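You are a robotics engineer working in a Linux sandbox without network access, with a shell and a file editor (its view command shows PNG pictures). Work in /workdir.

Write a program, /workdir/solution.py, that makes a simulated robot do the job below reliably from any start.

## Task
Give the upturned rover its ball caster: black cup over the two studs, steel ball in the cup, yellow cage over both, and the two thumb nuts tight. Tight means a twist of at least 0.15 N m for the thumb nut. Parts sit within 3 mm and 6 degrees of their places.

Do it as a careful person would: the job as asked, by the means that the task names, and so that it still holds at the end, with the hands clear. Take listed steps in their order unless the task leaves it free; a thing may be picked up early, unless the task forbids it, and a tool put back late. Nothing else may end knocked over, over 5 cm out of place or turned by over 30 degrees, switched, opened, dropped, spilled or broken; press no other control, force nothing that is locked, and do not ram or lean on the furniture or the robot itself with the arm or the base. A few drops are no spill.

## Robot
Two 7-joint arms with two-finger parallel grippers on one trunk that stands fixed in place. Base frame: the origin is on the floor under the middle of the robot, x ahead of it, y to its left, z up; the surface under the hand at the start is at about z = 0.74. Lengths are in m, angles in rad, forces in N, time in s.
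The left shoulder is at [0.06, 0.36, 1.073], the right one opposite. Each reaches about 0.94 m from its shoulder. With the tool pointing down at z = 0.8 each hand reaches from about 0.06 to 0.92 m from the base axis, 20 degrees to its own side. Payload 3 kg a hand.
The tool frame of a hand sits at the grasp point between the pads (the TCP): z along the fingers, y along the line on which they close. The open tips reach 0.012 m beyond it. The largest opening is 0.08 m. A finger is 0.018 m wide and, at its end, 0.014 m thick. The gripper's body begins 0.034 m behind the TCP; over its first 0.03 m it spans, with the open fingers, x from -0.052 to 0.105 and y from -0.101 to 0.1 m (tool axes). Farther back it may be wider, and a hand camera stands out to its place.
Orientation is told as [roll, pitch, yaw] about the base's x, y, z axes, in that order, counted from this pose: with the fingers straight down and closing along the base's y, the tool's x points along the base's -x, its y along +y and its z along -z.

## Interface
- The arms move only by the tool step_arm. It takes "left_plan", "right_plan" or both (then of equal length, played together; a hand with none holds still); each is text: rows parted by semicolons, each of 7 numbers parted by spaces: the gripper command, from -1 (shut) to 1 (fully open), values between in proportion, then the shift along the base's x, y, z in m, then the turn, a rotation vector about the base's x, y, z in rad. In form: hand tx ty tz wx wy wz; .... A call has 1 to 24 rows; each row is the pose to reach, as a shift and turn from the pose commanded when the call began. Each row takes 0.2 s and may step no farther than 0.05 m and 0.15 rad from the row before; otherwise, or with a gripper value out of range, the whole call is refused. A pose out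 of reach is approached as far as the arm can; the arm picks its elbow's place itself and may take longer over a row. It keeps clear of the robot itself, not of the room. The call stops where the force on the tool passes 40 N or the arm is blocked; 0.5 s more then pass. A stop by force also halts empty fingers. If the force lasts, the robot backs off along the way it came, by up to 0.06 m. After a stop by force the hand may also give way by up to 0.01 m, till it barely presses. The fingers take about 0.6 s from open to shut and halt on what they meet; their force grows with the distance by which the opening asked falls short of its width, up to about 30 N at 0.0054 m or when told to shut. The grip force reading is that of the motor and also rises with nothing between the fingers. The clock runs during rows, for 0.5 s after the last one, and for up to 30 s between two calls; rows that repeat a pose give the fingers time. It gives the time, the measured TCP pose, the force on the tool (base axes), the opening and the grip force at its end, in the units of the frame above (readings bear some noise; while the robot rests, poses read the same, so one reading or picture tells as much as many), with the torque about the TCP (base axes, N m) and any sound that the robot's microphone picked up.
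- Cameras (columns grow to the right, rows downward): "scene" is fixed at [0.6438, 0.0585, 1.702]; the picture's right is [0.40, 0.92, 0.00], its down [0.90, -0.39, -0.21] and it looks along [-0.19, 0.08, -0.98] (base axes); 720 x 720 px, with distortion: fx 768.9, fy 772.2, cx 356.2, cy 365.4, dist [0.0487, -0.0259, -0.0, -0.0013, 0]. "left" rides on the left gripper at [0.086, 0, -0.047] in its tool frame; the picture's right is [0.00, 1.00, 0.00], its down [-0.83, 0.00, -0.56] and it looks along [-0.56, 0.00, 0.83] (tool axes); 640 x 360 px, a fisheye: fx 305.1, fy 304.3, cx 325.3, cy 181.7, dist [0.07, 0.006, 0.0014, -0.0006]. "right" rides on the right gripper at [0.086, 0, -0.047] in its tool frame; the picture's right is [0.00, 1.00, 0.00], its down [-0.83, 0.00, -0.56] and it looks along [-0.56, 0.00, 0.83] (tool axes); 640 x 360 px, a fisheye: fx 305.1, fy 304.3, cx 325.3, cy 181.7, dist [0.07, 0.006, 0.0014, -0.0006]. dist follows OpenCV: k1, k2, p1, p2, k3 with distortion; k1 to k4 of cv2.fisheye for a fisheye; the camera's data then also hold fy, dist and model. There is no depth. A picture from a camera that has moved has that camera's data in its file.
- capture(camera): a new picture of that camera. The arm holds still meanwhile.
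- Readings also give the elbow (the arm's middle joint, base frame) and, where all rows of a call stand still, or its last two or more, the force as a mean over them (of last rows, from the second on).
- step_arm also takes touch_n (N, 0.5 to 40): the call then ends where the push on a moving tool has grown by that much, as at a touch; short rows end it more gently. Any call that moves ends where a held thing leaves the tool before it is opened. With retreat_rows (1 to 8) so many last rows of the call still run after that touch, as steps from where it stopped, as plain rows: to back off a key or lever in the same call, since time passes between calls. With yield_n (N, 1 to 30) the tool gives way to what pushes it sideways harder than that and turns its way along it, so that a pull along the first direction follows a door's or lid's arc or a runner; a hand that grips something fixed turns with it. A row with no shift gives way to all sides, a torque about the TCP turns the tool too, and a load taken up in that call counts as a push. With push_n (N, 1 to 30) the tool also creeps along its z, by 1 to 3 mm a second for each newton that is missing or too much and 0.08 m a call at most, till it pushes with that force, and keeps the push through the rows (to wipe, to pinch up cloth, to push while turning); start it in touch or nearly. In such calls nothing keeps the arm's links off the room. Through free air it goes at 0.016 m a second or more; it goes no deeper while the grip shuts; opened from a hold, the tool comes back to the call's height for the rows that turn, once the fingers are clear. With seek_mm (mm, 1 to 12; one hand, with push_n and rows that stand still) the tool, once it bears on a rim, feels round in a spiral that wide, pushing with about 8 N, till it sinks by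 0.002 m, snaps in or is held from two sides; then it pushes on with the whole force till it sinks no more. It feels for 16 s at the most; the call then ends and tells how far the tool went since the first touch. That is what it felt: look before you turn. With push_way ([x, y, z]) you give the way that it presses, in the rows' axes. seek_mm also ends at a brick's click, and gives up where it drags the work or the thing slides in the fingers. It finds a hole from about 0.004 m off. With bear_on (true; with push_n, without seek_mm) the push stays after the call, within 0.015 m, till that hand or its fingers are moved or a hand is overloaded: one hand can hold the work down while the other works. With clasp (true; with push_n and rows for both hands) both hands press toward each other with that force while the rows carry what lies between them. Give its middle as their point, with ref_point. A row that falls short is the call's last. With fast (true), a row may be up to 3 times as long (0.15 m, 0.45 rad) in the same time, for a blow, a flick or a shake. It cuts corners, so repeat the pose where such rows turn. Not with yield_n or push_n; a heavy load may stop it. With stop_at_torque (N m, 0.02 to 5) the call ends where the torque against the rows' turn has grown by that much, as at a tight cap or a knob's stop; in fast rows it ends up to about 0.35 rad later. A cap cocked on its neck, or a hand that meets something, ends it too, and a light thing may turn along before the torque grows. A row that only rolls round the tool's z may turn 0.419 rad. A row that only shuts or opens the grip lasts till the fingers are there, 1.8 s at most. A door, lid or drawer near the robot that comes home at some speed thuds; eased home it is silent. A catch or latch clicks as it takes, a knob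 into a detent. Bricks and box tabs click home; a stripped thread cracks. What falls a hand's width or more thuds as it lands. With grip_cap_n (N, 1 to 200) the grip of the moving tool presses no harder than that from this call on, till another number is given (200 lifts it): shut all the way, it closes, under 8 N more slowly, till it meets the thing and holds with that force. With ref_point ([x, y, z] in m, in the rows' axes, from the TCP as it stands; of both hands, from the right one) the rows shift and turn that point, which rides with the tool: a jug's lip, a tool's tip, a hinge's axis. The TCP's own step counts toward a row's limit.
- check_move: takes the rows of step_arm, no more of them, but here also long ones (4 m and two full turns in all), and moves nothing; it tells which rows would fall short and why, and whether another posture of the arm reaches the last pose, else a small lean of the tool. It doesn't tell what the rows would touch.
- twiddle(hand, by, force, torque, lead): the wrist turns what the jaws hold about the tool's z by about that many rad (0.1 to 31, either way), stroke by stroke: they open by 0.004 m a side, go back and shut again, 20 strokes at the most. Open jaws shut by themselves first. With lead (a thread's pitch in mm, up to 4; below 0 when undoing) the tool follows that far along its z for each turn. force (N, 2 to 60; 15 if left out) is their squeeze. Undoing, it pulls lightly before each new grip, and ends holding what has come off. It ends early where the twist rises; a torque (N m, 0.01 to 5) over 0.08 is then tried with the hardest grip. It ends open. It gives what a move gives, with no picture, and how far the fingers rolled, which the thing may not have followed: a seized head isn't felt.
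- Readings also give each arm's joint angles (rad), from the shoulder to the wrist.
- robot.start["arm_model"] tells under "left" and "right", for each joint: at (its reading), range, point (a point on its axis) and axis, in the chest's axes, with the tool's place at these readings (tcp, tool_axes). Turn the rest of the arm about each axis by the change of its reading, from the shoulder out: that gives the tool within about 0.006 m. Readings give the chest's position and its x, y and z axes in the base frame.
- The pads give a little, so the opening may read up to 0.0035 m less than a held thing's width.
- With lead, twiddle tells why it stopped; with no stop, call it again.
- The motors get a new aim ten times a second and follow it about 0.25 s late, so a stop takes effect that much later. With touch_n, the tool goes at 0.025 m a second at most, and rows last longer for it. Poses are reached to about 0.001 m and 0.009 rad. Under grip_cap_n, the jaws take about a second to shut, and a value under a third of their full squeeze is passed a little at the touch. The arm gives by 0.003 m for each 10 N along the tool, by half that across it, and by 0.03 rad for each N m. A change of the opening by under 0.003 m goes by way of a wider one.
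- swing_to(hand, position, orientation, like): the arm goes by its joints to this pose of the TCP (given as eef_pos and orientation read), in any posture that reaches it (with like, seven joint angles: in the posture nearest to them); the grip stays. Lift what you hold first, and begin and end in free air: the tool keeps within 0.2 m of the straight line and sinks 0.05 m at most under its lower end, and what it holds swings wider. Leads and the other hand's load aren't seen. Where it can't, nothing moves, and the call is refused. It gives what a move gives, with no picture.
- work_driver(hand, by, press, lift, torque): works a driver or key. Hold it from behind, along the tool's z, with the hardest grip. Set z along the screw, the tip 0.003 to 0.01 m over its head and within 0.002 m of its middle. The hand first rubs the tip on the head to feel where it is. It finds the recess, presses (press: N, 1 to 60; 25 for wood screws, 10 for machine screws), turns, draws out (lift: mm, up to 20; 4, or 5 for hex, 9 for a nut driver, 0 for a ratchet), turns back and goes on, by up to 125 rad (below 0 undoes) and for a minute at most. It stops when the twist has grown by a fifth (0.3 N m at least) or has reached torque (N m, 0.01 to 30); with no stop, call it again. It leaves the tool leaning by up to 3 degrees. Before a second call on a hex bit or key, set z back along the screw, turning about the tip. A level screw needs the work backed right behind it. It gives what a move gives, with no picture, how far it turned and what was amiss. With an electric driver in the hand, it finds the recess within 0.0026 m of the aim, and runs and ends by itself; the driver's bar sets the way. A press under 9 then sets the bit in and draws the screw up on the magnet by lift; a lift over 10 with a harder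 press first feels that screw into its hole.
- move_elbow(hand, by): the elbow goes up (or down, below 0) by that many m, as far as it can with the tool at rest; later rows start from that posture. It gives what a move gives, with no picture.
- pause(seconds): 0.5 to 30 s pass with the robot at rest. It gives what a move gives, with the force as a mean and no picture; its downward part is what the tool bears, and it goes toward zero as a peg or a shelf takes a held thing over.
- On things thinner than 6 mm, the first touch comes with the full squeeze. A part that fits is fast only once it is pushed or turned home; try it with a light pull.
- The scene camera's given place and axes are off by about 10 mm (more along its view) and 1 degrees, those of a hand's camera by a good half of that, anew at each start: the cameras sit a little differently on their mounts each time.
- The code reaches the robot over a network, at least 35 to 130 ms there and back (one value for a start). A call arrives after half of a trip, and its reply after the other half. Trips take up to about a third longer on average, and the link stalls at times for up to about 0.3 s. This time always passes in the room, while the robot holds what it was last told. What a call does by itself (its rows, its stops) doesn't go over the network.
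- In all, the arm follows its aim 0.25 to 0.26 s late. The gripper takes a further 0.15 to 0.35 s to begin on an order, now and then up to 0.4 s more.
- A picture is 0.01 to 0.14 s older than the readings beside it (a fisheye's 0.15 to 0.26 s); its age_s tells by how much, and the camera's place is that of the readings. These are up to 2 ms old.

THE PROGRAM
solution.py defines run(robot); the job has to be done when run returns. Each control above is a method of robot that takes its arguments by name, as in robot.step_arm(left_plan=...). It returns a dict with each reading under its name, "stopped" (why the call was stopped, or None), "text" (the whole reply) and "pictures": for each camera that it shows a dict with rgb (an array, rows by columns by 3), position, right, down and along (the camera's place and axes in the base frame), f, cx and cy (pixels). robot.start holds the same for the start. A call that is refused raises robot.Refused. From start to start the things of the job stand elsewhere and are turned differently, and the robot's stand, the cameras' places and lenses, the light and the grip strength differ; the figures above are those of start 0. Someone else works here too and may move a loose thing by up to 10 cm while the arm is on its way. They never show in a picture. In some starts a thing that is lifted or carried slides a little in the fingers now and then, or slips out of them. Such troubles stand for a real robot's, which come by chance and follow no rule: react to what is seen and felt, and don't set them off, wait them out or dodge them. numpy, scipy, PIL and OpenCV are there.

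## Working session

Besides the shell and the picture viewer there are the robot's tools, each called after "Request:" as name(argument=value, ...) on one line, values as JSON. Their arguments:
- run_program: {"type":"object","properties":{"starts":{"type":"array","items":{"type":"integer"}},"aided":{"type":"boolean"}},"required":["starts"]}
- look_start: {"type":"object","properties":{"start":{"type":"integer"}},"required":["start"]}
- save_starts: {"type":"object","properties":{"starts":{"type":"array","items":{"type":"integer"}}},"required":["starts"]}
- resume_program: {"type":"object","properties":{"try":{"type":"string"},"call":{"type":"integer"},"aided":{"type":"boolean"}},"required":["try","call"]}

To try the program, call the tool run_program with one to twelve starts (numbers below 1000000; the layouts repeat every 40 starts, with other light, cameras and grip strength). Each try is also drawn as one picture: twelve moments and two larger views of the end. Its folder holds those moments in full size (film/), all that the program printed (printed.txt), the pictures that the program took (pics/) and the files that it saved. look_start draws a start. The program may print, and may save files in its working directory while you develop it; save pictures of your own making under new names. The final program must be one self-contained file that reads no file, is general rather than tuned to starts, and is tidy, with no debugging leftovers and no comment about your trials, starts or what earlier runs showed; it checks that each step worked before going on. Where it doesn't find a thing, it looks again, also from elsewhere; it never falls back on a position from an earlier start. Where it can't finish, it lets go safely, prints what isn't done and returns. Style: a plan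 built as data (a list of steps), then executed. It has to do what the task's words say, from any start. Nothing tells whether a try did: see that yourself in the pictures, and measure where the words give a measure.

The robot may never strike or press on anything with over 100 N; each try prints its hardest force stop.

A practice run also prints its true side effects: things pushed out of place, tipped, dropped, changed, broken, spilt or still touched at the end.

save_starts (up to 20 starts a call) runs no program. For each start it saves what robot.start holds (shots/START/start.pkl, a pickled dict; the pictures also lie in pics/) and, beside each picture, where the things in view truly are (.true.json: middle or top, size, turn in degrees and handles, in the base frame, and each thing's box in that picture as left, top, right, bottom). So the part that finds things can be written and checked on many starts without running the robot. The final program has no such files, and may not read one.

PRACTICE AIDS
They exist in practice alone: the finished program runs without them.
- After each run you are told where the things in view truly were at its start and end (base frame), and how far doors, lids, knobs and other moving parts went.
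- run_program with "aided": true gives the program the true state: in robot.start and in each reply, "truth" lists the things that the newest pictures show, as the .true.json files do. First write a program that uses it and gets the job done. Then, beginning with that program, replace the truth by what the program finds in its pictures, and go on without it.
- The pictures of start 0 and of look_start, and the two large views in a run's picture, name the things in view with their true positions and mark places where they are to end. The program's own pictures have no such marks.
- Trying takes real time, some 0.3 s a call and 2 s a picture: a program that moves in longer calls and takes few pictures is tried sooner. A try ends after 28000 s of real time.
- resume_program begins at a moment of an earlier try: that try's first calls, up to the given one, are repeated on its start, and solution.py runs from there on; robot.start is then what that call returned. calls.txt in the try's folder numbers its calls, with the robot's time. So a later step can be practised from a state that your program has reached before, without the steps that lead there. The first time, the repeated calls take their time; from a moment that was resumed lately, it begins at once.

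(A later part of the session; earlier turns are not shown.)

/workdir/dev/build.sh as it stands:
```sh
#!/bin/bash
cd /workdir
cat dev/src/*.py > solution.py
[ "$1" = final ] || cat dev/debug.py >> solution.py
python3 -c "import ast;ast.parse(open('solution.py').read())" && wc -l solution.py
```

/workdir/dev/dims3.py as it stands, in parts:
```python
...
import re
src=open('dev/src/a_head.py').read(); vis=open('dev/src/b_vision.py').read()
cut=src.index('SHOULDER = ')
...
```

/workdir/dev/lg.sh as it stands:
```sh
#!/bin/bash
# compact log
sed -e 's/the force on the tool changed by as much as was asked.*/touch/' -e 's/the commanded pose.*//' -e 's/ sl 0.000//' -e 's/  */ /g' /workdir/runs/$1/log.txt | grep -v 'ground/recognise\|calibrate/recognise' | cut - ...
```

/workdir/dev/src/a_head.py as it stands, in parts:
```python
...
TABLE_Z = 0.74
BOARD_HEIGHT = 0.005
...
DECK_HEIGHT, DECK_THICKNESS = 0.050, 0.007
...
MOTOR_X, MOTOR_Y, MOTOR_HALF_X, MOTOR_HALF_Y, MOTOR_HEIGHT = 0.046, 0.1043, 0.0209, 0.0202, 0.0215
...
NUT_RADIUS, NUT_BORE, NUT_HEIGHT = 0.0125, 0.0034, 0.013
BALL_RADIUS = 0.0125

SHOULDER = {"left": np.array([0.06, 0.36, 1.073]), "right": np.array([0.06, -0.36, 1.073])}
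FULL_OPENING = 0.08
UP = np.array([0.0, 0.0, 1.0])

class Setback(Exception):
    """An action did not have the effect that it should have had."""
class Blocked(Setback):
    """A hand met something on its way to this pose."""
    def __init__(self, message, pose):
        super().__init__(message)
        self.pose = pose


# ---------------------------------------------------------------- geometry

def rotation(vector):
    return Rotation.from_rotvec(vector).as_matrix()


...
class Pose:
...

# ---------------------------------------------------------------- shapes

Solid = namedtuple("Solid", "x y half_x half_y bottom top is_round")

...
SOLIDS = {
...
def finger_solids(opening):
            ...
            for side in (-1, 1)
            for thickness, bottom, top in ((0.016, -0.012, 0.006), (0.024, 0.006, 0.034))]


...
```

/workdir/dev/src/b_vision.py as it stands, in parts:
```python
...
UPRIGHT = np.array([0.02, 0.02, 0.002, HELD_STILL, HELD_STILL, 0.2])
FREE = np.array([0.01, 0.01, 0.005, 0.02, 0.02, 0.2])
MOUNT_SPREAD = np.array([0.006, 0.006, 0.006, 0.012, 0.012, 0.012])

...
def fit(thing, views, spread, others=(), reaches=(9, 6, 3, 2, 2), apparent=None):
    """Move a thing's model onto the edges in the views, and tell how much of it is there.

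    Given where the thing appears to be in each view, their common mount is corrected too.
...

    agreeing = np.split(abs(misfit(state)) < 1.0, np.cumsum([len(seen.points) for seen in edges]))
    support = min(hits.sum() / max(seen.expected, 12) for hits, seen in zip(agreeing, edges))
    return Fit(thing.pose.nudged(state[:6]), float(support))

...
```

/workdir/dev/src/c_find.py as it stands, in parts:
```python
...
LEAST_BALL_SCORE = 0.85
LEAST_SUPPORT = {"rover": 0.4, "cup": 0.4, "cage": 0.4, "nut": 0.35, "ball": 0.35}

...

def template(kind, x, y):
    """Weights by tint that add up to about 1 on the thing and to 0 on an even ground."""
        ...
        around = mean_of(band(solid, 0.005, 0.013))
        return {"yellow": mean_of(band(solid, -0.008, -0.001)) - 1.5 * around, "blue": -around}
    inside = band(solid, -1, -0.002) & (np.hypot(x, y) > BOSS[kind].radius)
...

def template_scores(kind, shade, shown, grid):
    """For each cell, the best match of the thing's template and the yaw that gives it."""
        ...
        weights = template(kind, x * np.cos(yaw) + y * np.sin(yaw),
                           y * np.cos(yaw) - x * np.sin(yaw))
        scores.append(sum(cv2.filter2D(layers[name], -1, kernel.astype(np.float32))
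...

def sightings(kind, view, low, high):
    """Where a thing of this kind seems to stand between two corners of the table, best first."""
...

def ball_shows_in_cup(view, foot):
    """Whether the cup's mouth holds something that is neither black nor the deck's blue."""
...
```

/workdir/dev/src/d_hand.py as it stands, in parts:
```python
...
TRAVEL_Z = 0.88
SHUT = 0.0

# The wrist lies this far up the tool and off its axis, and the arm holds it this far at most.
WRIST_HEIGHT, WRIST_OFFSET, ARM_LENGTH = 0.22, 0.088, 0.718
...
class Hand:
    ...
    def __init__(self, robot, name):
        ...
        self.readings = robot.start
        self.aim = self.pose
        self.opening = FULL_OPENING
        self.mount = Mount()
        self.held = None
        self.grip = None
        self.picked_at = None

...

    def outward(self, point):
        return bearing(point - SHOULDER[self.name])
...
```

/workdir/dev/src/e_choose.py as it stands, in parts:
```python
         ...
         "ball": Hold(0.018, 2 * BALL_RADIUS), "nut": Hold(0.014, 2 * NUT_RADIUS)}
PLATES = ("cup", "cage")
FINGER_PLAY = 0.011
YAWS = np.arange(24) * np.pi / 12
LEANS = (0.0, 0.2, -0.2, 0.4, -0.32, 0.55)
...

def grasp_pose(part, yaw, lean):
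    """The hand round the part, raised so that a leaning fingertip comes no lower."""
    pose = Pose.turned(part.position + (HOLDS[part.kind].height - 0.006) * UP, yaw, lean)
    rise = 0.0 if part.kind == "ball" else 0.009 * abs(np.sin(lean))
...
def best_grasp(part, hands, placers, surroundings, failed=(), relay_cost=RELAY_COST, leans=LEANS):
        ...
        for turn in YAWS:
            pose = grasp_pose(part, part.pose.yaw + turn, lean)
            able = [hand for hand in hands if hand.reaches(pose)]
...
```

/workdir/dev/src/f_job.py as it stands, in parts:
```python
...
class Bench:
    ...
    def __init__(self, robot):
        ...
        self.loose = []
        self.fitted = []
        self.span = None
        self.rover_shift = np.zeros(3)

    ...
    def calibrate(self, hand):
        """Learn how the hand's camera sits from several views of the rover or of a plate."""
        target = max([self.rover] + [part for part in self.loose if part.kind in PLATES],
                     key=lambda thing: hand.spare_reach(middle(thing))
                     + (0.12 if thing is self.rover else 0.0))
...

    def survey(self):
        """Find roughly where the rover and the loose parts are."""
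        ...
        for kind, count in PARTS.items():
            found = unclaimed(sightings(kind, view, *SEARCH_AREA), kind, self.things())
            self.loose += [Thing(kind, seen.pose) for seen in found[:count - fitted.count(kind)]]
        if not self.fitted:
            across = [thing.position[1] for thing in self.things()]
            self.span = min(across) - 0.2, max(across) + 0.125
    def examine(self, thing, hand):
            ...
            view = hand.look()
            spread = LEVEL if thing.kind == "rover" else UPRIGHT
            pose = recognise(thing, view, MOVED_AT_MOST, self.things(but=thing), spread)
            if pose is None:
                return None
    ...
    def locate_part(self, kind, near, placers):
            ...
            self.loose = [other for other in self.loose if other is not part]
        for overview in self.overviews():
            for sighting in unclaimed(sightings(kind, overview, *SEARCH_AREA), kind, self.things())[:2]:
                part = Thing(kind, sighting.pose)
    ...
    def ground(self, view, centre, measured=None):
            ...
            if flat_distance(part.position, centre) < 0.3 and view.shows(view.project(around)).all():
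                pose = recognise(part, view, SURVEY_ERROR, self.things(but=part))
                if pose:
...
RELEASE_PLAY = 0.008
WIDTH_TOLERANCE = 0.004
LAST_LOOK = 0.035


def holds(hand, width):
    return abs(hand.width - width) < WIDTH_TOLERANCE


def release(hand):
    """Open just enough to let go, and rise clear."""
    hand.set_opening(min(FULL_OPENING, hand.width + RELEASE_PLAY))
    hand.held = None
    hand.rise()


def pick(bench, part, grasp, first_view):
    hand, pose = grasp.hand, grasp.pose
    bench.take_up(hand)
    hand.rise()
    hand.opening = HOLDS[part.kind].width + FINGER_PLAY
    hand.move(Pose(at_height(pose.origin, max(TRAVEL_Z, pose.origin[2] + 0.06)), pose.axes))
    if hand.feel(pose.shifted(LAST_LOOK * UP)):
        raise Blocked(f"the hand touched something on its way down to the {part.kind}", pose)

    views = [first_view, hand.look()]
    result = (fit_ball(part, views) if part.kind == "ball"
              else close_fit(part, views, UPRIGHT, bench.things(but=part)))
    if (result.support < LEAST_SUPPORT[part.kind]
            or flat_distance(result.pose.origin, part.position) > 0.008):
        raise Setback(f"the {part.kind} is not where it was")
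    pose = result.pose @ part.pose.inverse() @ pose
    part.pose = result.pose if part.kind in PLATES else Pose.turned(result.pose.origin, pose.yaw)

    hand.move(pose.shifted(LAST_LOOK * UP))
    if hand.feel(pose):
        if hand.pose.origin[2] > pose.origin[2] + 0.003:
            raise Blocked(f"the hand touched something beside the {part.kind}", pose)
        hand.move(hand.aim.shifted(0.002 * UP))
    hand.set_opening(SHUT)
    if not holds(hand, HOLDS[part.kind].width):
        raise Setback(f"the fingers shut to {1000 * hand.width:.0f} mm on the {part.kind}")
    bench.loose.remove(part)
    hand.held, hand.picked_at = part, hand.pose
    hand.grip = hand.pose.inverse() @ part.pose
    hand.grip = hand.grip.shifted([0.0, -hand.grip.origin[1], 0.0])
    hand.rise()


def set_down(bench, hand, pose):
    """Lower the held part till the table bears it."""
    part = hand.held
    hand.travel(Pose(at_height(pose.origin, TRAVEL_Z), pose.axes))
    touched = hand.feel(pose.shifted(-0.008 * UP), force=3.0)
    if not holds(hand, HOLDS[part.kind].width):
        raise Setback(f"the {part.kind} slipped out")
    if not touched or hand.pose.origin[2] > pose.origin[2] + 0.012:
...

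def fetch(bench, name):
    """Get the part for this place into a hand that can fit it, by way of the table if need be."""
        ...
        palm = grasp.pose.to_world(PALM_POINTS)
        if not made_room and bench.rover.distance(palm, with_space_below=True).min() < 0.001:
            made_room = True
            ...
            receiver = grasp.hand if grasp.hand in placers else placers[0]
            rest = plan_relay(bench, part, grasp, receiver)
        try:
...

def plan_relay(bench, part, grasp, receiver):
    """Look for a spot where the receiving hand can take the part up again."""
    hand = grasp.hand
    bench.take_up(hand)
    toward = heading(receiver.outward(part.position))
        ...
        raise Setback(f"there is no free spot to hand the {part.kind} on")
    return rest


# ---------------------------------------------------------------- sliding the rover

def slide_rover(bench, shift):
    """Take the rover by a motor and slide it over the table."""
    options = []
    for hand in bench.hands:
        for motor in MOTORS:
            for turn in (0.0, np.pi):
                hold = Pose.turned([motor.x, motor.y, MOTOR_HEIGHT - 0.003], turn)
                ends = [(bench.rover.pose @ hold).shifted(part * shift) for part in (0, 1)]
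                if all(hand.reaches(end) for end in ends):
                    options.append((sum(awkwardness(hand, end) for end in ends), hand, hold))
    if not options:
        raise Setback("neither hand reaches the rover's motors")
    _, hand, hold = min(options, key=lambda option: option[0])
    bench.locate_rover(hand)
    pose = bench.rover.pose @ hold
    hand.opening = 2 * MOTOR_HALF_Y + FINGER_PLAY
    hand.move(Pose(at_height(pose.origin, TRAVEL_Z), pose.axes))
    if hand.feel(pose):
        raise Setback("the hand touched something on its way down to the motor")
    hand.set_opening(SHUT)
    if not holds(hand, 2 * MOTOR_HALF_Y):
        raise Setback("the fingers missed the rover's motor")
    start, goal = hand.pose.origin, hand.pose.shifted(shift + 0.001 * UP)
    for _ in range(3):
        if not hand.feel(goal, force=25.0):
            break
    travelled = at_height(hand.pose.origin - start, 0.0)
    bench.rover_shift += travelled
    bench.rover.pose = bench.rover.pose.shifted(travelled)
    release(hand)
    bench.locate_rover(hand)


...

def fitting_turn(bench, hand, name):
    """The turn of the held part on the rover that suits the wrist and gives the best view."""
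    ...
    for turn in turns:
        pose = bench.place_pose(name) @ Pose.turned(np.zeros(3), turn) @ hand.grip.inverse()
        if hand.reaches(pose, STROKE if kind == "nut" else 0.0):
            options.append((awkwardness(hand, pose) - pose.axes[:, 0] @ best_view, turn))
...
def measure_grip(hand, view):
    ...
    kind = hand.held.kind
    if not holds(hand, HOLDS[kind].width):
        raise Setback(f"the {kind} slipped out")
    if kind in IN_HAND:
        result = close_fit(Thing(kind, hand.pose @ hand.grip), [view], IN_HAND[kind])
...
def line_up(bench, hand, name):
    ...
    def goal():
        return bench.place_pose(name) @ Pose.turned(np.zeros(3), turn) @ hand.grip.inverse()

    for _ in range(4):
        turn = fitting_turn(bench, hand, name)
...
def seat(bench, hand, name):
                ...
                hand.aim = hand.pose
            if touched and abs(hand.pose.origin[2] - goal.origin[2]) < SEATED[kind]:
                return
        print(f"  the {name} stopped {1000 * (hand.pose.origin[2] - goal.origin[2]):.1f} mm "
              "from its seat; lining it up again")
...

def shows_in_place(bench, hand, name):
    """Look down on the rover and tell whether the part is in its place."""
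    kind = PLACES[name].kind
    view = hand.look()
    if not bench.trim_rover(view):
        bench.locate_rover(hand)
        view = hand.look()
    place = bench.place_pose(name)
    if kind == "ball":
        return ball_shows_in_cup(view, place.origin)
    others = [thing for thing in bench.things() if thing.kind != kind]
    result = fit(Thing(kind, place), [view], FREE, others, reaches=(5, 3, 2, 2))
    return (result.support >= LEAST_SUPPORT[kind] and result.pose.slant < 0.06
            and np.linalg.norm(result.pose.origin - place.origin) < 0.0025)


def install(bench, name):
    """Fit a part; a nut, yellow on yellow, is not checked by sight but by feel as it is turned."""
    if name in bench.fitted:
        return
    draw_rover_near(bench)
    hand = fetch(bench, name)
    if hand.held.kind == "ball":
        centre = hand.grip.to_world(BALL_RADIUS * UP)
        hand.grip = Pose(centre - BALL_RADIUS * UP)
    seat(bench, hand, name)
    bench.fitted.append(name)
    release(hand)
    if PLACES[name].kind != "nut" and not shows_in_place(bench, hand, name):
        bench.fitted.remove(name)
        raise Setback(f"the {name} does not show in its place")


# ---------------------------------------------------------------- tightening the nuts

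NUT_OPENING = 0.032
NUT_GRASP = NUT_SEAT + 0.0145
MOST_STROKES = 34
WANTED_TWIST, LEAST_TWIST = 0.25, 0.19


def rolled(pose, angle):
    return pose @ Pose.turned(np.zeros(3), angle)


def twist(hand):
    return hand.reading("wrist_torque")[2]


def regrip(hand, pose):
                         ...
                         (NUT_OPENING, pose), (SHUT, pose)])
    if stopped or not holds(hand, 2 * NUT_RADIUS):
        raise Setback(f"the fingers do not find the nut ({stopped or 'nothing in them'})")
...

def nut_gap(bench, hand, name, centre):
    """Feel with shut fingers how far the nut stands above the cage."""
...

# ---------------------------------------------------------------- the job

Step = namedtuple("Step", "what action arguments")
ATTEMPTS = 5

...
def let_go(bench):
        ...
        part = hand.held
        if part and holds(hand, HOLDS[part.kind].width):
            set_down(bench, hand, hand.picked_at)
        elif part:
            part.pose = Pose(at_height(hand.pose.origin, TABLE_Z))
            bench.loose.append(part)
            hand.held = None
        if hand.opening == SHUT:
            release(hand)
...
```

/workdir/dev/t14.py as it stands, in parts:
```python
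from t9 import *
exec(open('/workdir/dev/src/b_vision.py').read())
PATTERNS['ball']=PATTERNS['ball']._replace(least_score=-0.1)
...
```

```bash
cd /workdir/dev; cp -r src src_bak_016; python3 - <<'E'
import re
def sub(fn,old,new,count=1):
    s=open('src/'+fn).read()
    assert s.count(old)>=1,(fn,old)
    assert count!=1 or s.count(old)==1,(fn,old,s.count(old))
    open('src/'+fn,'w').write(s.replace(old,new))

# ---- head
sub('a_head.py','''        self.pose = pose


# ---------------------------------------------------------------- geometry''','''        self.pose = pose


class WrongWayUp(Setback):
    """A nut slides down its stud without taking the thread."""


# ---------------------------------------------------------------- geometry''')
sub('a_head.py','''SHOULDER = {''','''PLATES = ("cup", "cage")

SHOULDER = {''')
sub('e_choose.py','PLATES = ("cup", "cage")\n','')

# ---- vision
sub('b_vision.py','''MOUNT_SPREAD =''','''TUMBLED = np.array([0.01, 0.01, 0.01, 0.1, 0.1, 0.2])
MOUNT_SPREAD =''')
sub('b_vision.py','''and tell how much of it is there.
''','''and tell how much of it the last shows.
''')
sub('b_vision.py','''    agreeing = np.split(abs(misfit(state)) < 1.0, np.cumsum([len(seen.points) for seen in edges]))
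    support = min(hits.sum() / max(seen.expected, 12) for hits, seen in zip(agreeing, edges))
    return Fit(thing.pose.nudged(state[:6]), float(support))''','''    agreeing = abs(misfit(state)[sum(len(seen.points) for seen in edges[:-1]):]) < 1.0
    return Fit(thing.pose.nudged(state[:6]), float(agreeing.sum() / max(edges[-1].expected, 24)))''')

# ---- find
sub('c_find.py','''"cup": 0.4, "cage": 0.4, "nut": 0.35, "ball": 0.35}''','''"cup": 0.5, "cage": 0.5, "nut": 0.35, "ball": 0.35}

# How a fallen plate may lie: how high its middle is over the table or deck, and its slope.
PROPPED = [(height, slope) for height in (0.004, 0.014, 0.025)
           for slope in (0.0, 0.2, -0.2, 0.45, -0.45) if 0.05 * abs(slope) < height + 0.007]''')
sub('c_find.py','''def template(kind, x, y):''','''def template(kind, x, y, on_deck):''')
sub('c_find.py','''        return {"yellow": mean_of(band(solid, -0.008, -0.001)) - 1.5 * around, "blue": -around}''',
'''        yellow = mean_of(band(solid, -0.008, -0.001)) - 1.5 * around
        return {"yellow": yellow} if on_deck else {"yellow": yellow, "blue": -around}''')
sub('c_find.py','''def template_scores(kind, shade, shown, grid):''','''def template_scores(kind, shade, shown, grid, on_deck):''')
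sub('c_find.py','''y * np.cos(yaw) - x * np.sin(yaw))''','''y * np.cos(yaw) - x * np.sin(yaw), on_deck)''')
s=open('src/c_find.py').read()
a=s.index('def sightings('); b=s.index('def ball_shows_in_cup')
s=s[:a]+'''def sightings(kind, view, low, high, on_deck=False):
    """Where a thing of this kind seems to stand between two corners of the table, best first."""
    pattern = PATTERNS[kind]
    floor = TABLE_Z + (DECK_HEIGHT if on_deck else 0.0)
    grid = Grid(low - pattern.radius, high + pattern.radius, pattern.step)
    shade, shown = shades(view, grid, floor + pattern.height)
    if kind == "ball":
        scores, yaws = ball_scores(shade, shown, grid)
    else:
        scores, yaws = template_scores(kind, shade, shown, grid, on_deck)
    scores[(grid.x < low[0]) | (grid.x > high[0]) | (grid.y < low[1]) | (grid.y > high[1])] = 0.0
    z = floor + (DECK_HEIGHT if kind == "rover" else 0.0 if on_deck else BOARD_HEIGHT / 2)
    found = []
    while scores.max() > pattern.least_score and len(found) < 6:
        cell = np.unravel_index(scores.argmax(), scores.shape)
        span = np.hypot(grid.x - grid.x[cell], grid.y - grid.y[cell])
        weights = np.maximum(scores - 0.9 * scores[cell], 0.0) * (span < 0.01)
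        centre = [np.average(grid.x, weights=weights), np.average(grid.y, weights=weights), z]
        found.append(Sighting(float(scores[cell]), Pose.turned(centre, yaws[cell])))
        scores[span < 0.75 * pattern.radius] = 0.0
    if kind == "ball":
        fits = [fit_ball(Thing(kind, seen.pose), [view]) for seen in found]
        found = [Sighting(seen.score + result.support, result.pose)
                 for seen, result in zip(found, fits)
                 if seen.score + result.support > LEAST_BALL_SCORE]
    return sorted(found, key=lambda seen: -seen.score)


def new_sightings(kind, view, low, high, known, fallen=False):
    """The sightings that the known things do not explain; a fallen part may be on the deck."""
    rovers = [thing for thing in known if thing.kind == "rover"]
    found = [seen for seen in sightings(kind, view, low, high)
             if in_sight(seen.pose.origin[None] + 0.012 * UP, view.pose.origin, rovers)[0]]
    if fallen and kind != "ball":
        for thing in known:
            if kind == "nut" and thing.kind == "cage":
                view = view.without(thing.pose, SOLIDS["cage"])
        found += [seen for seen in sightings(kind, view, low, high, on_deck=True)
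                  if rovers[0].distance(seen.pose.origin) < 0.01]
    return [seen for seen in found
            if all(flat_distance(seen.pose.origin, thing.position) > 0.018
                   for thing in known if thing.kind == kind)]


def fit_propped(plate, view, others):
    """Fit a plate that may rest on something or lean against it."""
    floor = plate.position[2]
    ray = plate.position + PATTERNS[plate.kind].height * UP - view.pose.origin
    guesses = [Pose.turned(plate.position + ray * height / ray[2], plate.pose.yaw, slope)
               for height, slope in PROPPED]
    fits = [fit(Thing(plate.kind, guess), [view], TUMBLED, others) for guess in guesses]
    return max(fits, key=lambda result: result.support * (result.pose.origin[2] > floor - 0.008))


def recognise(thing, view, radius, others, spread, fallen=False):
    """The pose of a thing within the radius of where it is believed to be, if it shows there."""
    period = PATTERNS[thing.kind].period
    found = new_sightings(thing.kind, view, thing.position - radius, thing.position + radius,
                          others, fallen)
    found.sort(key=lambda seen: 2 * flat_distance(seen.pose.origin, thing.position) - seen.score)
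    for sighting in found[:3]:
        if thing.kind == "ball":
            return sighting.pose
        turn = wrap(sighting.pose.yaw - thing.pose.yaw, period) if period else 0.0
        guess = Thing(thing.kind, Pose.turned(sighting.pose.origin, thing.pose.yaw + turn))
        result = fit(guess, [view], spread, others)
        if fallen and thing.kind in PLATES:
            propped = fit_propped(guess, view, others)
            result = max(result, propped._replace(support=propped.support - 0.1),
                         key=lambda result: result.support)
        if result.support >= LEAST_SUPPORT[thing.kind]:
            return result.pose
    return None


'''+s[b:]
open('src/c_find.py','w').write(s)

# ---- choose
sub('e_choose.py','''def grasp_pose(part, yaw, lean):''','''def grasp_pose(part, turn, lean):''')
sub('e_choose.py','''    pose = Pose.turned(part.position + (HOLDS[part.kind].height - 0.006) * UP, yaw, lean)''','''    pose = part.pose @ Pose.turned((HOLDS[part.kind].height - 0.006) * UP, turn, lean)''')
sub('e_choose.py','''grasp_pose(part, part.pose.yaw + turn, lean)''','''grasp_pose(part, turn, lean)''')

# ---- hand
sub('d_hand.py','''        self.held = None
        self.grip = None''','''        self.held = None
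        self.held_width = None
        self.grip = None''')
sub('d_hand.py','''SHUT = 0.0
''','''SHUT = 0.0
WIDTH_TOLERANCE = 0.004
''')
sub('d_hand.py','''    def outward(self, point):''','''    def holds(self, width):
        return abs(self.width - width) < WIDTH_TOLERANCE

    def outward(self, point):''')
sub('d_hand.py','''            self.aim = self.pose
        return self.readings["stopped"]''','''            self.aim = self.pose
        if self.held and not self.holds(self.held_width):
            raise Setback(f"the {self.held.kind} slipped out")
        return self.readings["stopped"]''')

# ---- job
F='f_job.py'
sub(F,'''        self.fitted = []
        self.span''','''        self.fitted = []
        self.fallen = set()
        self.span''')
sub(F,'''            found = unclaimed(sightings(kind, view, *SEARCH_AREA), kind, self.things())
''','''            found = self.new_sightings(kind, view)
''')
sub(F,'''    def survey(self):''','''    def new_sightings(self, kind, view):
        return new_sightings(kind, view, *SEARCH_AREA, self.things(), kind in self.fallen)

    def recognise(self, thing, view, radius):
        return recognise(thing, view, radius, self.things(but=thing),
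                         LEVEL if thing is self.rover else UPRIGHT, thing.kind in self.fallen)

    def survey(self):''')
sub(F,'''            spread = LEVEL if thing.kind == "rover" else UPRIGHT
            pose = recognise(thing, view, MOVED_AT_MOST, self.things(but=thing), spread)
''','''            pose = self.recognise(thing, view, MOVED_AT_MOST)
''')
sub(F,'''        for overview in self.overviews():
            for sighting in unclaimed(sightings(kind, overview, *SEARCH_AREA), kind, self.things())[:2]:''','''        self.locate_rover()
        for overview in self.overviews():
            for sighting in self.new_sightings(kind, overview)[:3]:''')
sub(F,'''                pose = recognise(part, view, SURVEY_ERROR, self.things(but=part))''','''                pose = self.recognise(part, view, SURVEY_ERROR)''')
sub(F,'''        target = max([self.rover] + [part for part in self.loose if part.kind in PLATES],
''','''        plates = [part for part in self.loose if part.kind in set(PLATES) - self.fallen]
        target = max([self.rover, *plates],
''')
sub(F,'''WIDTH_TOLERANCE = 0.004
LAST_LOOK = 0.035


def holds(hand, width):
    return abs(hand.width - width) < WIDTH_TOLERANCE


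def release(hand):
    """Open just enough to let go, and rise clear."""
    hand.set_opening(min(FULL_OPENING, hand.width + RELEASE_PLAY))
    hand.held = None
    hand.rise()
''','''LAST_LOOK = 0.035


def shut_on(hand, part, grip):
    hand.set_opening(SHUT)
    if not hand.holds(HOLDS[part.kind].width):
        raise Setback(f"the fingers shut to {1000 * hand.width:.0f} mm on the {part.kind}")
    hand.held, hand.held_width = part, HOLDS[part.kind].width
    hand.grip = grip.shifted([0.0, -grip.origin[1], 0.0])


def release(hand):
    """Open just enough to let go."""
    hand.held = None
    hand.set_opening(min(FULL_OPENING, hand.width + RELEASE_PLAY))
''')
s=open('src/'+F).read()
a=s.index('def pick('); b=s.index('def fetch(')
s=s[:a]+'''def pick(bench, part, grasp, first_view):
    hand, pose = grasp.hand, grasp.pose
    bench.take_up(hand)
    hand.rise()
    hand.opening = HOLDS[part.kind].width + FINGER_PLAY
    above = pose.shifted(LAST_LOOK * part.pose.axes[:, 2])
    hand.move(Pose(at_height(above.origin, max(TRAVEL_Z, above.origin[2] + 0.025)), above.axes))
    if hand.feel(above):
        raise Blocked(f"the hand touched something on its way down to the {part.kind}", pose)

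    views = [first_view, hand.look()]
    spread = TUMBLED if part.kind in PLATES and part.kind in bench.fallen else UPRIGHT
    result = (fit_ball(part, views) if part.kind == "ball"
              else close_fit(part, views, spread, bench.things(but=part)))
    if (result.support < LEAST_SUPPORT[part.kind]
            or flat_distance(result.pose.origin, part.position) > 0.008):
        raise Setback(f"the {part.kind} is not where it was")
    pose = result.pose @ part.pose.inverse() @ pose
    part.pose = result.pose if part.kind in PLATES else Pose.turned(result.pose.origin, pose.yaw)

    hand.move(pose.shifted(LAST_LOOK * part.pose.axes[:, 2]))
    if hand.feel(pose):
        if hand.pose.origin[2] > pose.origin[2] + 0.003:
            raise Blocked(f"the hand touched something beside the {part.kind}", pose)
        hand.move(hand.aim.shifted(0.002 * UP))
    shut_on(hand, part, hand.pose.inverse() @ part.pose)
    bench.loose.remove(part)
    hand.put_back_at = hand.pose
    hand.rise()


def set_down(bench, hand, pose):
    """Lower the held part till the table bears it."""
    part = hand.held
    hand.travel(Pose(at_height(pose.origin, TRAVEL_Z), pose.axes))
    touched = hand.feel(pose.shifted(-0.008 * UP), force=3.0)
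    if not touched or hand.pose.origin[2] > pose.origin[2] + 0.012:
        raise Setback(f"the {part.kind} does not come to rest on the table")
    rest = hand.pose @ hand.grip
    part.pose = Pose.turned(rest.origin, rest.yaw)
    bench.loose.append(part)
    release(hand)
    hand.rise()


'''+s[b:]
open('src/'+F,'w').write(s)
sub('d_hand.py','self.picked_at = None','self.put_back_at = None')
sub(F,'''        if not made_room and bench.rover.distance(palm, with_space_below=True).min() < 0.001:''',
'''        hemmed_in = (part.position[2] < bench.rover.position[2] - 0.01
                     and bench.rover.distance(palm, with_space_below=True).min() < 0.001)
        if hemmed_in and not made_room:''')
sub(F,'''            rest = plan_relay(bench, part, grasp, receiver)''','''            rest = plan_relay(bench, grasp.hand, part, grasp, receiver)''')
sub(F,'''def plan_relay(bench, part, grasp, receiver):
    """Look for a spot where the receiving hand can take the part up again."""
    hand = grasp.hand
''','''def plan_relay(bench, hand, part, grasp, receiver):
    """Look with a hand for a spot to leave the grasped part, for the receiver to take it up."""
''')
sub(F,'''    return rest


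# ---------------------------------------------------------------- sliding''','''    return rest


def turn_over(bench, giver):
    """Pass the held nut to the other hand, which takes it from behind and lays it down."""
    nut = giver.held
    taker = next(hand for hand in bench.hands if hand is not giver)
    upright = Grasp(0.0, taker, grasp_pose(nut, 0.0, 0.0), direct=False)
    rest = plan_relay(bench, giver, nut, upright, giver)

    def facing(hand):
        return rotation([-hand.side * np.pi / 2, 0.0, 0.0]) @ rotation(np.pi / 4 * UP)

    giver.travel(Pose(MEETING_POINT, facing(giver)))
    giver.settle()
    grip = Pose(-HOLDS["nut"].height * UP)
    meeting = Pose(giver.pose.to_world(giver.grip.origin), facing(taker))
    meeting = meeting @ Pose(-NUT_HEIGHT * UP) @ grip.inverse()
    taker.opening = HOLDS["nut"].width + FINGER_PLAY
    taker.travel(meeting @ Pose(0.1 * UP))
    taker.move(meeting @ Pose(0.035 * UP))
    taker.home_in(meeting @ Pose(0.035 * UP))
    try:
        if taker.feel(meeting):
            raise Setback("the hands touch before the nut is between them")
        shut_on(taker, nut, grip)
        taker.put_back_at = rest
        release(giver)
    finally:
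        empty = giver if taker.held else taker
        empty.set_opening(HOLDS["nut"].width + FINGER_PLAY)
        empty.move(empty.aim @ Pose(0.1 * UP))
        empty.park()
    set_down(bench, taker, rest)


# ---------------------------------------------------------------- sliding''')
sub(F,'''LAST_LOOK = 0.035
''','''LAST_LOOK = 0.035
MEETING_POINT = np.array([0.55, 0.0, 1.0])
''')
sub(F,'''    if not holds(hand, 2 * MOTOR_HALF_Y):''','''    if not hand.holds(2 * MOTOR_HALF_Y):''')
sub(F,'''    release(hand)
    bench.locate_rover(hand)''','''    release(hand)
    bench.locate_rover(hand)''')
sub(F,'''    if not holds(hand, HOLDS[kind].width):
        raise Setback(f"the {kind} slipped out")
    if kind in IN_HAND:''','''    if kind in IN_HAND:''')
sub(F,'''            if touched and abs(hand.pose.origin[2] - goal.origin[2]) < SEATED[kind]:
                return
''','''            height = hand.pose.origin[2] - goal.origin[2]
            if touched and abs(height) < SEATED[kind]:
                return
            if kind == "nut" and height < -SEATED[kind]:
                raise WrongWayUp(f"the {name} does not take the thread; turning it over")
''')
s=open('src/'+F).read()
a=s.index('def shows_in_place('); b=s.index('# ---------------------------------------------------------------- tightening')
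s=s[:a]+'''def shows_in_place(bench, hand, name):
    """Look down on the rover and tell whether the part is in its place."""
    kind = PLACES[name].kind
    view = hand.look()
    if not bench.trim_rover(view):
        bench.locate_rover(hand)
        view = hand.look()
    place = bench.place_pose(name)
    if kind == "ball":
        return ball_shows_in_cup(view, place.origin)
    others = [thing for thing in bench.things() if thing.kind != kind]
    result = fit(Thing(kind, place), [view], LYING, others, reaches=(5, 3, 2, 2))
    return (result.support >= LEAST_SUPPORT[kind] and result.pose.slant < 0.06
            and np.linalg.norm(result.pose.origin - place.origin) < 0.003)


def fell_into_place(bench, name):
    """Whether a part that was lost is in its place; a nut, yellow on yellow, is felt for."""
    if PLACES[name].kind == "nut":
        return nut_gap(bench, *hover_over_stud(bench, name)) is not None
    hand = bench.hands_for(name)[0]
    bench.take_up(hand)
    hand.travel(hand.vantage(bench.place_pose(name).origin, 0.15))
    return shows_in_place(bench, hand, name)


def install(bench, name):
    """Fit a part and see that it is there; a nut is checked when it is turned."""
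    kind = PLACES[name].kind
    if name in bench.fitted:
        return
    draw_rover_near(bench)
    if kind in bench.fallen and fell_into_place(bench, name):
        bench.fitted.append(name)
        bench.loose = [part for part in bench.loose if part.kind != kind or kind == "nut"]
        return
    hand = fetch(bench, name)
    if kind == "ball":
        centre = hand.grip.to_world(BALL_RADIUS * UP)
        hand.grip = Pose(centre - BALL_RADIUS * UP)
    try:
        seat(bench, hand, name)
    except WrongWayUp:
        turn_over(bench, hand)
        raise
    bench.fitted.append(name)
    release(hand)
    hand.rise()
    if kind != "nut" and not shows_in_place(bench, hand, name):
        bench.fitted.remove(name)
        bench.fallen.add(kind)
        raise Setback(f"the {name} does not show in its place")


'''+s[b:]
a=s.index('def nut_gap('); b=s.index('# ---------------------------------------------------------------- the job')
s=s[:a]+'''def hover_over_stud(bench, name):
    """Bring a hand over the stud; give it and the pose in which it would turn the nut."""
    hand = min(bench.hands_for(name), key=lambda hand: hand.aim.origin[2])
    bench.take_up(hand)
    hand.rise()
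    hand.grip, hand.opening = Pose([0.0, 0.0, NUT_START - NUT_GRASP]), NUT_OPENING
    for _ in range(2):
        turn = fitting_turn(bench, hand, name)
        pose = fitting_pose(bench, hand, name, turn)
        hand.move(Pose(at_height(pose.origin, TRAVEL_Z), pose.axes))
        if bench.trim_rover(hand.look()):
            return hand, fitting_pose(bench, hand, name, turn)
        bench.locate_rover(hand)
    raise Setback("the rover is not where it was")


def nut_gap(bench, hand, centre):
    """Feel with the fingertips how far a nut stands above the cage, if there is one."""
    top = bench.rover.position[2] + NUT_SEAT + NUT_HEIGHT + FINGERTIP
    hand.move(Pose(at_height(centre.origin, top + 0.014), centre.axes))
    hand.set_opening(0.012)
    touched = hand.feel(Pose(at_height(centre.origin, top - 0.004), centre.axes), force=3.0)
    gap = hand.pose.origin[2] - top
    hand.rise()
    return gap if touched else None


def tighten(bench, name):
    install(bench, name)
    draw_rover_near(bench)
    hand, centre = hover_over_stud(bench, name)
    if hand.feel(centre):
        raise Setback(f"the hand touched something on its way down to the {name}")
    hand.home_in(centre)
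    centre = hand.aim
    hand.set_opening(SHUT)
    if hand.width < 2 * NUT_RADIUS - WIDTH_TOLERANCE:
        bench.fitted.remove(name)
        bench.fallen.add("nut")
        raise Setback(f"the {name} is not on its stud")
    for _ in range(3):
        run_down(hand, centre)
        held = snug_up(hand, centre)
        if held >= LEAST_TWIST:
            break
    hand.set_opening(NUT_OPENING)
    hand.move(centre)
    gap = nut_gap(bench, hand, centre)
    if gap is None or gap > 0.002 or held < LEAST_TWIST:
        raise Setback(f"the {name} is not tight")
    print(f"  the {name} holds against {held:.2f} N m, {1000 * gap:.1f} mm above the cage")


'''+s[b:]
open('src/'+F,'w').write(s)
sub(F,'''    if stopped or not holds(hand, 2 * NUT_RADIUS):''','''    if stopped or not hand.holds(2 * NUT_RADIUS):''')
sub(F,'''def fitting_turn(bench, hand, name):''','''def fitting_pose(bench, hand, name, turn):
    """The hand's pose that has the held part in its place."""
    return rolled(bench.place_pose(name), turn) @ hand.grip.inverse()


def fitting_turn(bench, hand, name):''')
sub(F,'''        pose = bench.place_pose(name) @ Pose.turned(np.zeros(3), turn) @ hand.grip.inverse()
        if hand.reaches''','''        pose = fitting_pose(bench, hand, name, turn)
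        if hand.reaches''')
sub(F,'''        return bench.place_pose(name) @ Pose.turned(np.zeros(3), turn) @ hand.grip.inverse()

    for _ in range(4):''','''        return fitting_pose(bench, hand, name, turn)

    for _ in range(4):''')
sub(F,'''def rolled(pose, angle):
    return pose @ Pose.turned(np.zeros(3), angle)


''','')
sub('a_head.py','''

# ---------------------------------------------------------------- shapes''','''

def rolled(pose, angle):
    return pose @ Pose.turned(np.zeros(3), angle)


# ---------------------------------------------------------------- shapes''')
sub('a_head.py','''FULL_OPENING = 0.08
''','''FULL_OPENING, FINGERTIP = 0.08, 0.012
''')
sub('a_head.py','''((0.016, -0.012, 0.006)''','''((0.016, -FINGERTIP, 0.006)''')
sub('b_vision.py','''FREE = np''','''LYING = np.array([0.01, 0.01, 0.0005, 0.02, 0.02, 0.2])
FREE = np''')
sub(F,'''        if part and holds(hand, HOLDS[part.kind].width):
            set_down(bench, hand, hand.picked_at)
        elif part:
            part.pose = Pose(at_height(hand.pose.origin, TABLE_Z))
            bench.loose.append(part)
            hand.held = None
''','''        if part and hand.holds(hand.held_width):
            set_down(bench, hand, hand.put_back_at)
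        elif part:
            part.pose = Pose(at_height(hand.pose.origin, TABLE_Z))
            bench.loose.append(part)
            bench.fallen.add(part.kind)
            hand.held = None
''')
sub(F,'ATTEMPTS = 5','ATTEMPTS = 8')
E
grep -n "holds(hand\|unclaimed\|picked_at" src/*.py; ./build.sh; python3 -m pyflakes /workdir/solution.py | head
```

```text
src/f_job.py:684:        if part and hand.holds(hand.held_width):
1906 solution.py
python3.13: No module named pyflakes
```

```bash
cd /workdir/dev; cat > ed.py <<'E'
def sub(fn,old,new):
    s=open('/workdir/dev/src/'+fn).read()
    assert s.count(old)==1,(fn,old,s.count(old))
    open('/workdir/dev/src/'+fn,'w').write(s.replace(old,new))
def between(fn,a,b,new):
    s=open('/workdir/dev/src/'+fn).read()
    i=s.index(a); j=s.index(b,i)
    open('/workdir/dev/src/'+fn,'w').write(s[:i]+new+s[j:])
A,B,C,D,E,F='a_head.py','b_vision.py','c_find.py','d_hand.py','e_choose.py','f_job.py'
E
python3 - <<'X'
from ed import *
sub(F,'''        bench.loose = [part for part in bench.loose if part.kind != kind or kind == "nut"]
''','')
sub(F,'''        if not self.fitted:
            across''','''        if self.span is None:
            across''')
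sub(F,'''    taker.travel(meeting @ Pose(0.1 * UP))
    taker.move(meeting @ Pose(0.035 * UP))
    taker.home_in(meeting @ Pose(0.035 * UP))
    try:
''','''    try:
        taker.travel(meeting @ Pose(0.1 * UP))
        taker.home_in(meeting @ Pose(0.035 * UP))
''')
X
cat > preset.sh <<'X'
#!/bin/bash
# debug build that starts with some parts fitted / fallen: preset.sh "'cup','ball'" "'nut'" [steps]
cd /workdir; dev/build.sh
cat >> solution.py <<Y

_init=Bench.__init__
def _preset(s,robot):
    _init(s,robot); s.fitted=[$1]; s.fallen=set([$2])
Bench.__init__=_preset
_mp=make_plan
def make_plan():
    p=_mp(); only=[${3}]
    return [p[i] for i in only] if only else p
Y
X
chmod +x preset.sh; ./preset.sh "'cup','ball','cage'" "'nut'"; sed -n 208,213p /workdir/runs/015_start13/calls_log.txt | cut -c1-120;  sed -n 208,213p /workdir/runs/015_start13/calls.txt | cut -c1-120
```

```text
1904 solution.py
#208 t=325.9 step_arm {'touch_n': 3.0} right rows=6 p=[0.691, 0.0291, 0.7627] o=[0.002, 0.555, 2.095] F=[-0.5, 0.1, -0.3
#209 t=327.1 step_arm {} right rows=1 p=[0.691, 0.0291, 0.7627] o=[0.002, 0.555, 2.095] F=[-0.5, -0.2, -0.6] T=[-0.01, 0
#210 t=328.4 step_arm {} right rows=4 p=[0.6904, 0.03, 0.8805] o=[0.002, 0.553, 2.094] F=[0.7, 0.6, -0.2] T=[0.01, -0.04
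#211 t=332.8 step_arm {} right rows=19 p=[0.3804, -0.4177, 1.0783] o=[-0.002, -0.009, 0.0] F=[1.1, -0.5, -0.3] T=[0.0, 0
#212 t=336.4 step_arm {} left rows=15 p=[0.6871, 0.0243, 0.9336] o=[0.005, 0.206, -0.487] F=[-0.4, 0.1, 0.4] T=[-0.04, -
#213 t=337.4 pause {'seconds': 0.5} []
208 325.9 s step_arm
209 327.1 s step_arm
210 328.4 s step_arm
211 332.8 s step_arm
212 336.4 s step_arm
213 337.4 s pause
```

Request:
resume_program(try="015_start13", call=211, aided=true)

```text
start 13: the program ran to its end; ended at 885 s after 318 calls; force stops 0; side effects: none; picture: runs/017_start13/film.png
truly, at the start (base frame, m): upturned rover middle [0.725, -0.155, 0.787], turned -92.0 degrees; caster cup middle [0.783, 0.108, 0.757], turned -96.0 degrees; steel ball middle [0.787, 0.031, 0.758], turned 130.0 degrees; caster cage middle [0.694, 0.142, 0.763], turned -90.0 degrees; thumb nut middle [0.688, -0.005, 0.751], turned -118.0 degrees; thumb nut middle [0.606, 0.082, 0.746], turned -153.0 degrees; caster parts board middle [0.736, 0.102, 0.745], turned -90.0 degrees
truly, at the end (base frame, m): upturned rover middle [0.724, -0.155, 0.787], turned -92.0 degrees; caster cup middle [0.668, -0.153, 0.802], turned -92.0 degrees; steel ball middle [0.668, -0.153, 0.822], turned -162.0 degrees; caster cage middle [0.668, -0.153, 0.814], turned -92.0 degrees; thumb nut middle [0.67, -0.101, 0.808], turned -137.0 degrees; thumb nut middle [0.666, -0.205, 0.808], turned 139.0 degrees
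  the first nut does not take the thread; turning it over
  the nut slipped out
  the first nut holds against 0.28 N m, 0.0 mm above the cage
  the second nut holds against 0.25 N m, 0.0 mm above the cage
The caster is fitted and both nuts are tight.
```

```bash
cd /workdir/dev; ./lg.sh 017_start13 150 | sed -n 1,40p; grep -n "o=\[-\?1\.[0-9]" /workdir/runs/017_start13/calls_log.txt | cut -c1-230
```

```text
== #0 t=0
find the rover and the parts
 fit take_up/calibrate rover ['342r', '346r', '351r', '355r'] sup 0.71 at [ 0.6683 -0.1525 0.79 ] yaw -1.601 moved [-2. 1.1 -0. ] err [-0.8 0.6 -0. ] 
 fit recognise/recognise rover ['359r'] sup 0.80 at [ 0.6682 -0.1523 0.79 ] yaw -1.602 moved [-0.2 1.1 0. ] err [-0.9 0.7 0. ]
== #18 t=359.8
put the cup over the studs
== #18 t=359.8
put the ball in the cup
== #18 t=359.8
put the cage over both
== #18 t=359.8
put the first nut on its stud
 fit trim_rover/rover_in rover ['364r'] sup 0.62 at [ 0.668 -0.1525 0.79 ] yaw -1.601 moved [-0.1 -0.2 -0. ] err [-1. 0.5 -0. ]
 fit take_up/calibrate rover ['377l', '381l', '385l', '389l'] sup 0.79 at [ 0.6706 -0.1533 0.79 ] yaw -1.582 moved [-0.2 1.7 -0. ] err [ 1.5 -0.2 -0. 
 fit recognise/recognise nut ['393l'] sup 0.77 at [0.6957 0.0252 0.7408] yaw -0.000 moved [ 0. -0.1 -1.7] err [ 2.7 -0.8 -4.2]
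 fit fetch/rover_in rover ['393l'] sup 0.89 at [ 0.6733 -0.1529 0.79 ] yaw -1.582 moved [ 2.7 0.3 -0. ] err [ 4.3 0.1 -0. ]
 grasp #41 nut left cost 0.3 crowd 0.1 yaw -1.31 lean -0.00 direct True
 fit fetch/pick nut ['393l', '402l'] sup 0.68 at [0.6939 0.0259 0.7455] yaw -0.000 moved [-1.9 0.7 4.7] err [ 0.9 -0.1 0.5]
 fit line_up/measure_grip nut ['410l'] sup 0.56 at [ 0.671 -0.1013 0.8651] yaw -1.579 sl 0.009 moved [ 0.3 0.3 -0.1] err [-0. -0.3 0.1]
 fit trim_rover/rover_in rover ['410l'] sup 0.91 at [ 0.6704 -0.1533 0.79 ] yaw -1.582 moved [-0.1 -0.1 0. ] err [ 1.4 -0.3 -0. ]
 #60 t=419.0 ["stopped in row 3 (left hand): touch
 #61 t=421.9 ['the left tool went since the first touch: [-0.0004, 0.0005, -0.0102]', 'stopped in row 2 (left hand): it sank and bears again, or is he
 fit recognise/recognise nut ['427l'] sup 1.00 at [0.6065 0.0809 0.7422] yaw 0.000 moved [-0.4 0.2 -0.3] err [ 0.5 -1.1 2.2]
 set down at [0.6939 0.0499 0.7565]
 #85 t=463.1 ["stopped in row 7 (right hand): touch
 the first nut does not take the thread; turning it over
 fit trim_rover/rover_in rover ['470r'] sup 0.55 at [ 0.6681 -0.1529 0.79 ] yaw -1.591 moved [-2.3 0.4 -0. ] err [-0.9 0.1 -0. ]
 fit recognise/recognise nut ['483l'] sup 0.82 at [0.6973 0.0505 0.7413] yaw 0.522 moved [-0.2 0.2 -1.2] err [ 2.3 -0.5 -3.7]
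 fit fetch/rover_in rover ['483l'] sup 0.86 at [ 0.6739 -0.1524 0.79 ] yaw -1.584 moved [ 5.8 0.5 -0. ] err [ 4.9 0.6 -0. ]
 grasp #100 nut left cost 0.3 crowd 0.1 yaw -1.31 lean -0.00 direct True
 fit fetch/pick nut ['483l', '491l'] sup 0.64 at [0.6951 0.051 0.7458] yaw 0.522 moved [-2.1 0.5 4.5] err [0.1 0. 0.8]
 the nut slipped out
 fit trim_rover/rover_in rover ['503l'] sup 0.92 at [ 0.6704 -0.1534 0.79 ] yaw -1.582 moved [ 2.3 -0.5 0. ] err [ 1.3 -0.3 -0. ]
 fit recognise/recognise nut ['512l'] sup 0.80 at [0.6775 0.0476 0.7414] yaw -0.000 moved [-0.1 0. -1.1] err [ 2.5 -1.4 -3.6]
 fit fetch/rover_in rover ['512l'] sup 0.85 at [ 0.6739 -0.1527 0.79 ] yaw -1.584 moved [ 3.6 0.7 -0. ] err [ 4.9 0.4 -0. ]
 grasp #121 nut left cost 1.1 crowd 1.1 yaw -0.26 lean -0.00 direct True
 fit fetch/pick nut ['512l', '519l'] sup 0.75 at [0.6769 0.048 0.7444] yaw 0.000 moved [-0.6 0.4 3. ] err [ 1.9 -1. -0.6]
 fit line_up/measure_grip nut ['528l'] sup 0.58 at [ 0.6724 -0.1004 0.8659] yaw -1.575 sl 0.012 moved [ 0.3 1.5 -0. ] err [ 0.4 -0.4 -0.1]
 fit trim_rover/rover_in rover ['528l'] sup 0.93 at [ 0.6701 -0.1532 0.79 ] yaw -1.582 moved [-0.3 0.2 -0. ] err [ 1. -0.1 -0. ]
 #139 t=537.4 ["stopped in row 4 (left hand): touch
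67:#67 t=431.5 step_arm {} left rows=16 p=[0.5494, 0.0011, 1.0002] o=[-1.562, 0.784, 0.009] F=[-0.4, 0.1, 0.5] T=[-0.02, -0.01, 0.01] w=0.0245 []
69:#69 t=435.7 step_arm {} right rows=13 p=[0.5484, -0.1136, 1.0017] o=[1.574, -0.791, 0.002] F=[-0.8, 0.2, 0.9] T=[0.0, -0.01, 0.0] w=0.0358 []
71:#71 t=437.7 step_arm {} right rows=2 p=[0.5485, -0.0497, 1.0012] o=[1.574, -0.789, 0.0] F=[-0.7, 0.1, 0.5] T=[0.03, -0.03, 0.02] w=0.0358 []
73:#73 t=439.5 step_arm {} right rows=1 p=[0.5479, -0.0477, 1.0004] o=[1.574, -0.789, 0.0] F=[-0.2, -0.7, 0.1] T=[-0.01, -0.01, 0.04] w=0.0358 []
75:#75 t=441.3 step_arm {} right rows=1 p=[0.549, -0.0487, 1.0001] o=[1.562, -0.785, 0.007] F=[0.1, -0.1, -0.6] T=[0.02, -0.01, -0.01] w=0.0358 []
77:#77 t=444.3 step_arm {'touch_n': 4.0} right rows=7 p=[0.5484, -0.0131, 0.9984] o=[1.562, -0.785, 0.007] F=[0.0, -0.6, -0.1] T=[0.02, 0.0, -0.01] w=0.0358 []
78:#78 t=445.4 step_arm {} right rows=1 p=[0.5493, -0.013, 0.9981] o=[1.571, -0.787, -0.005] F=[2.3, 0.3, 0.6] T=[0.03, -0.02, 0.04] w=0.0255 []
79:#79 t=447.0 step_arm {} left rows=1 p=[0.5486, 0.0008, 1.001] o=[-1.58, 0.787, -0.008] F=[-0.5, -0.1, 0.3] T=[0.03, -0.01, 0.0] w=0.0322 []
80:#80 t=448.2 step_arm {} left rows=1 p=[0.5486, 0.0008, 1.001] o=[-1.58, 0.787, -0.008] F=[-0.7, 0.3, -0.3] T=[-0.02, 0.01, -0.02] w=0.0365 []
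81:#81 t=449.4 step_arm {} left rows=3 p=[0.5492, 0.1013, 1.0008] o=[-1.578, 0.787, -0.005] F=[0.6, 0.0, 0.0] T=[0.03, 0.01, 0.0] w=0.0365 []
```

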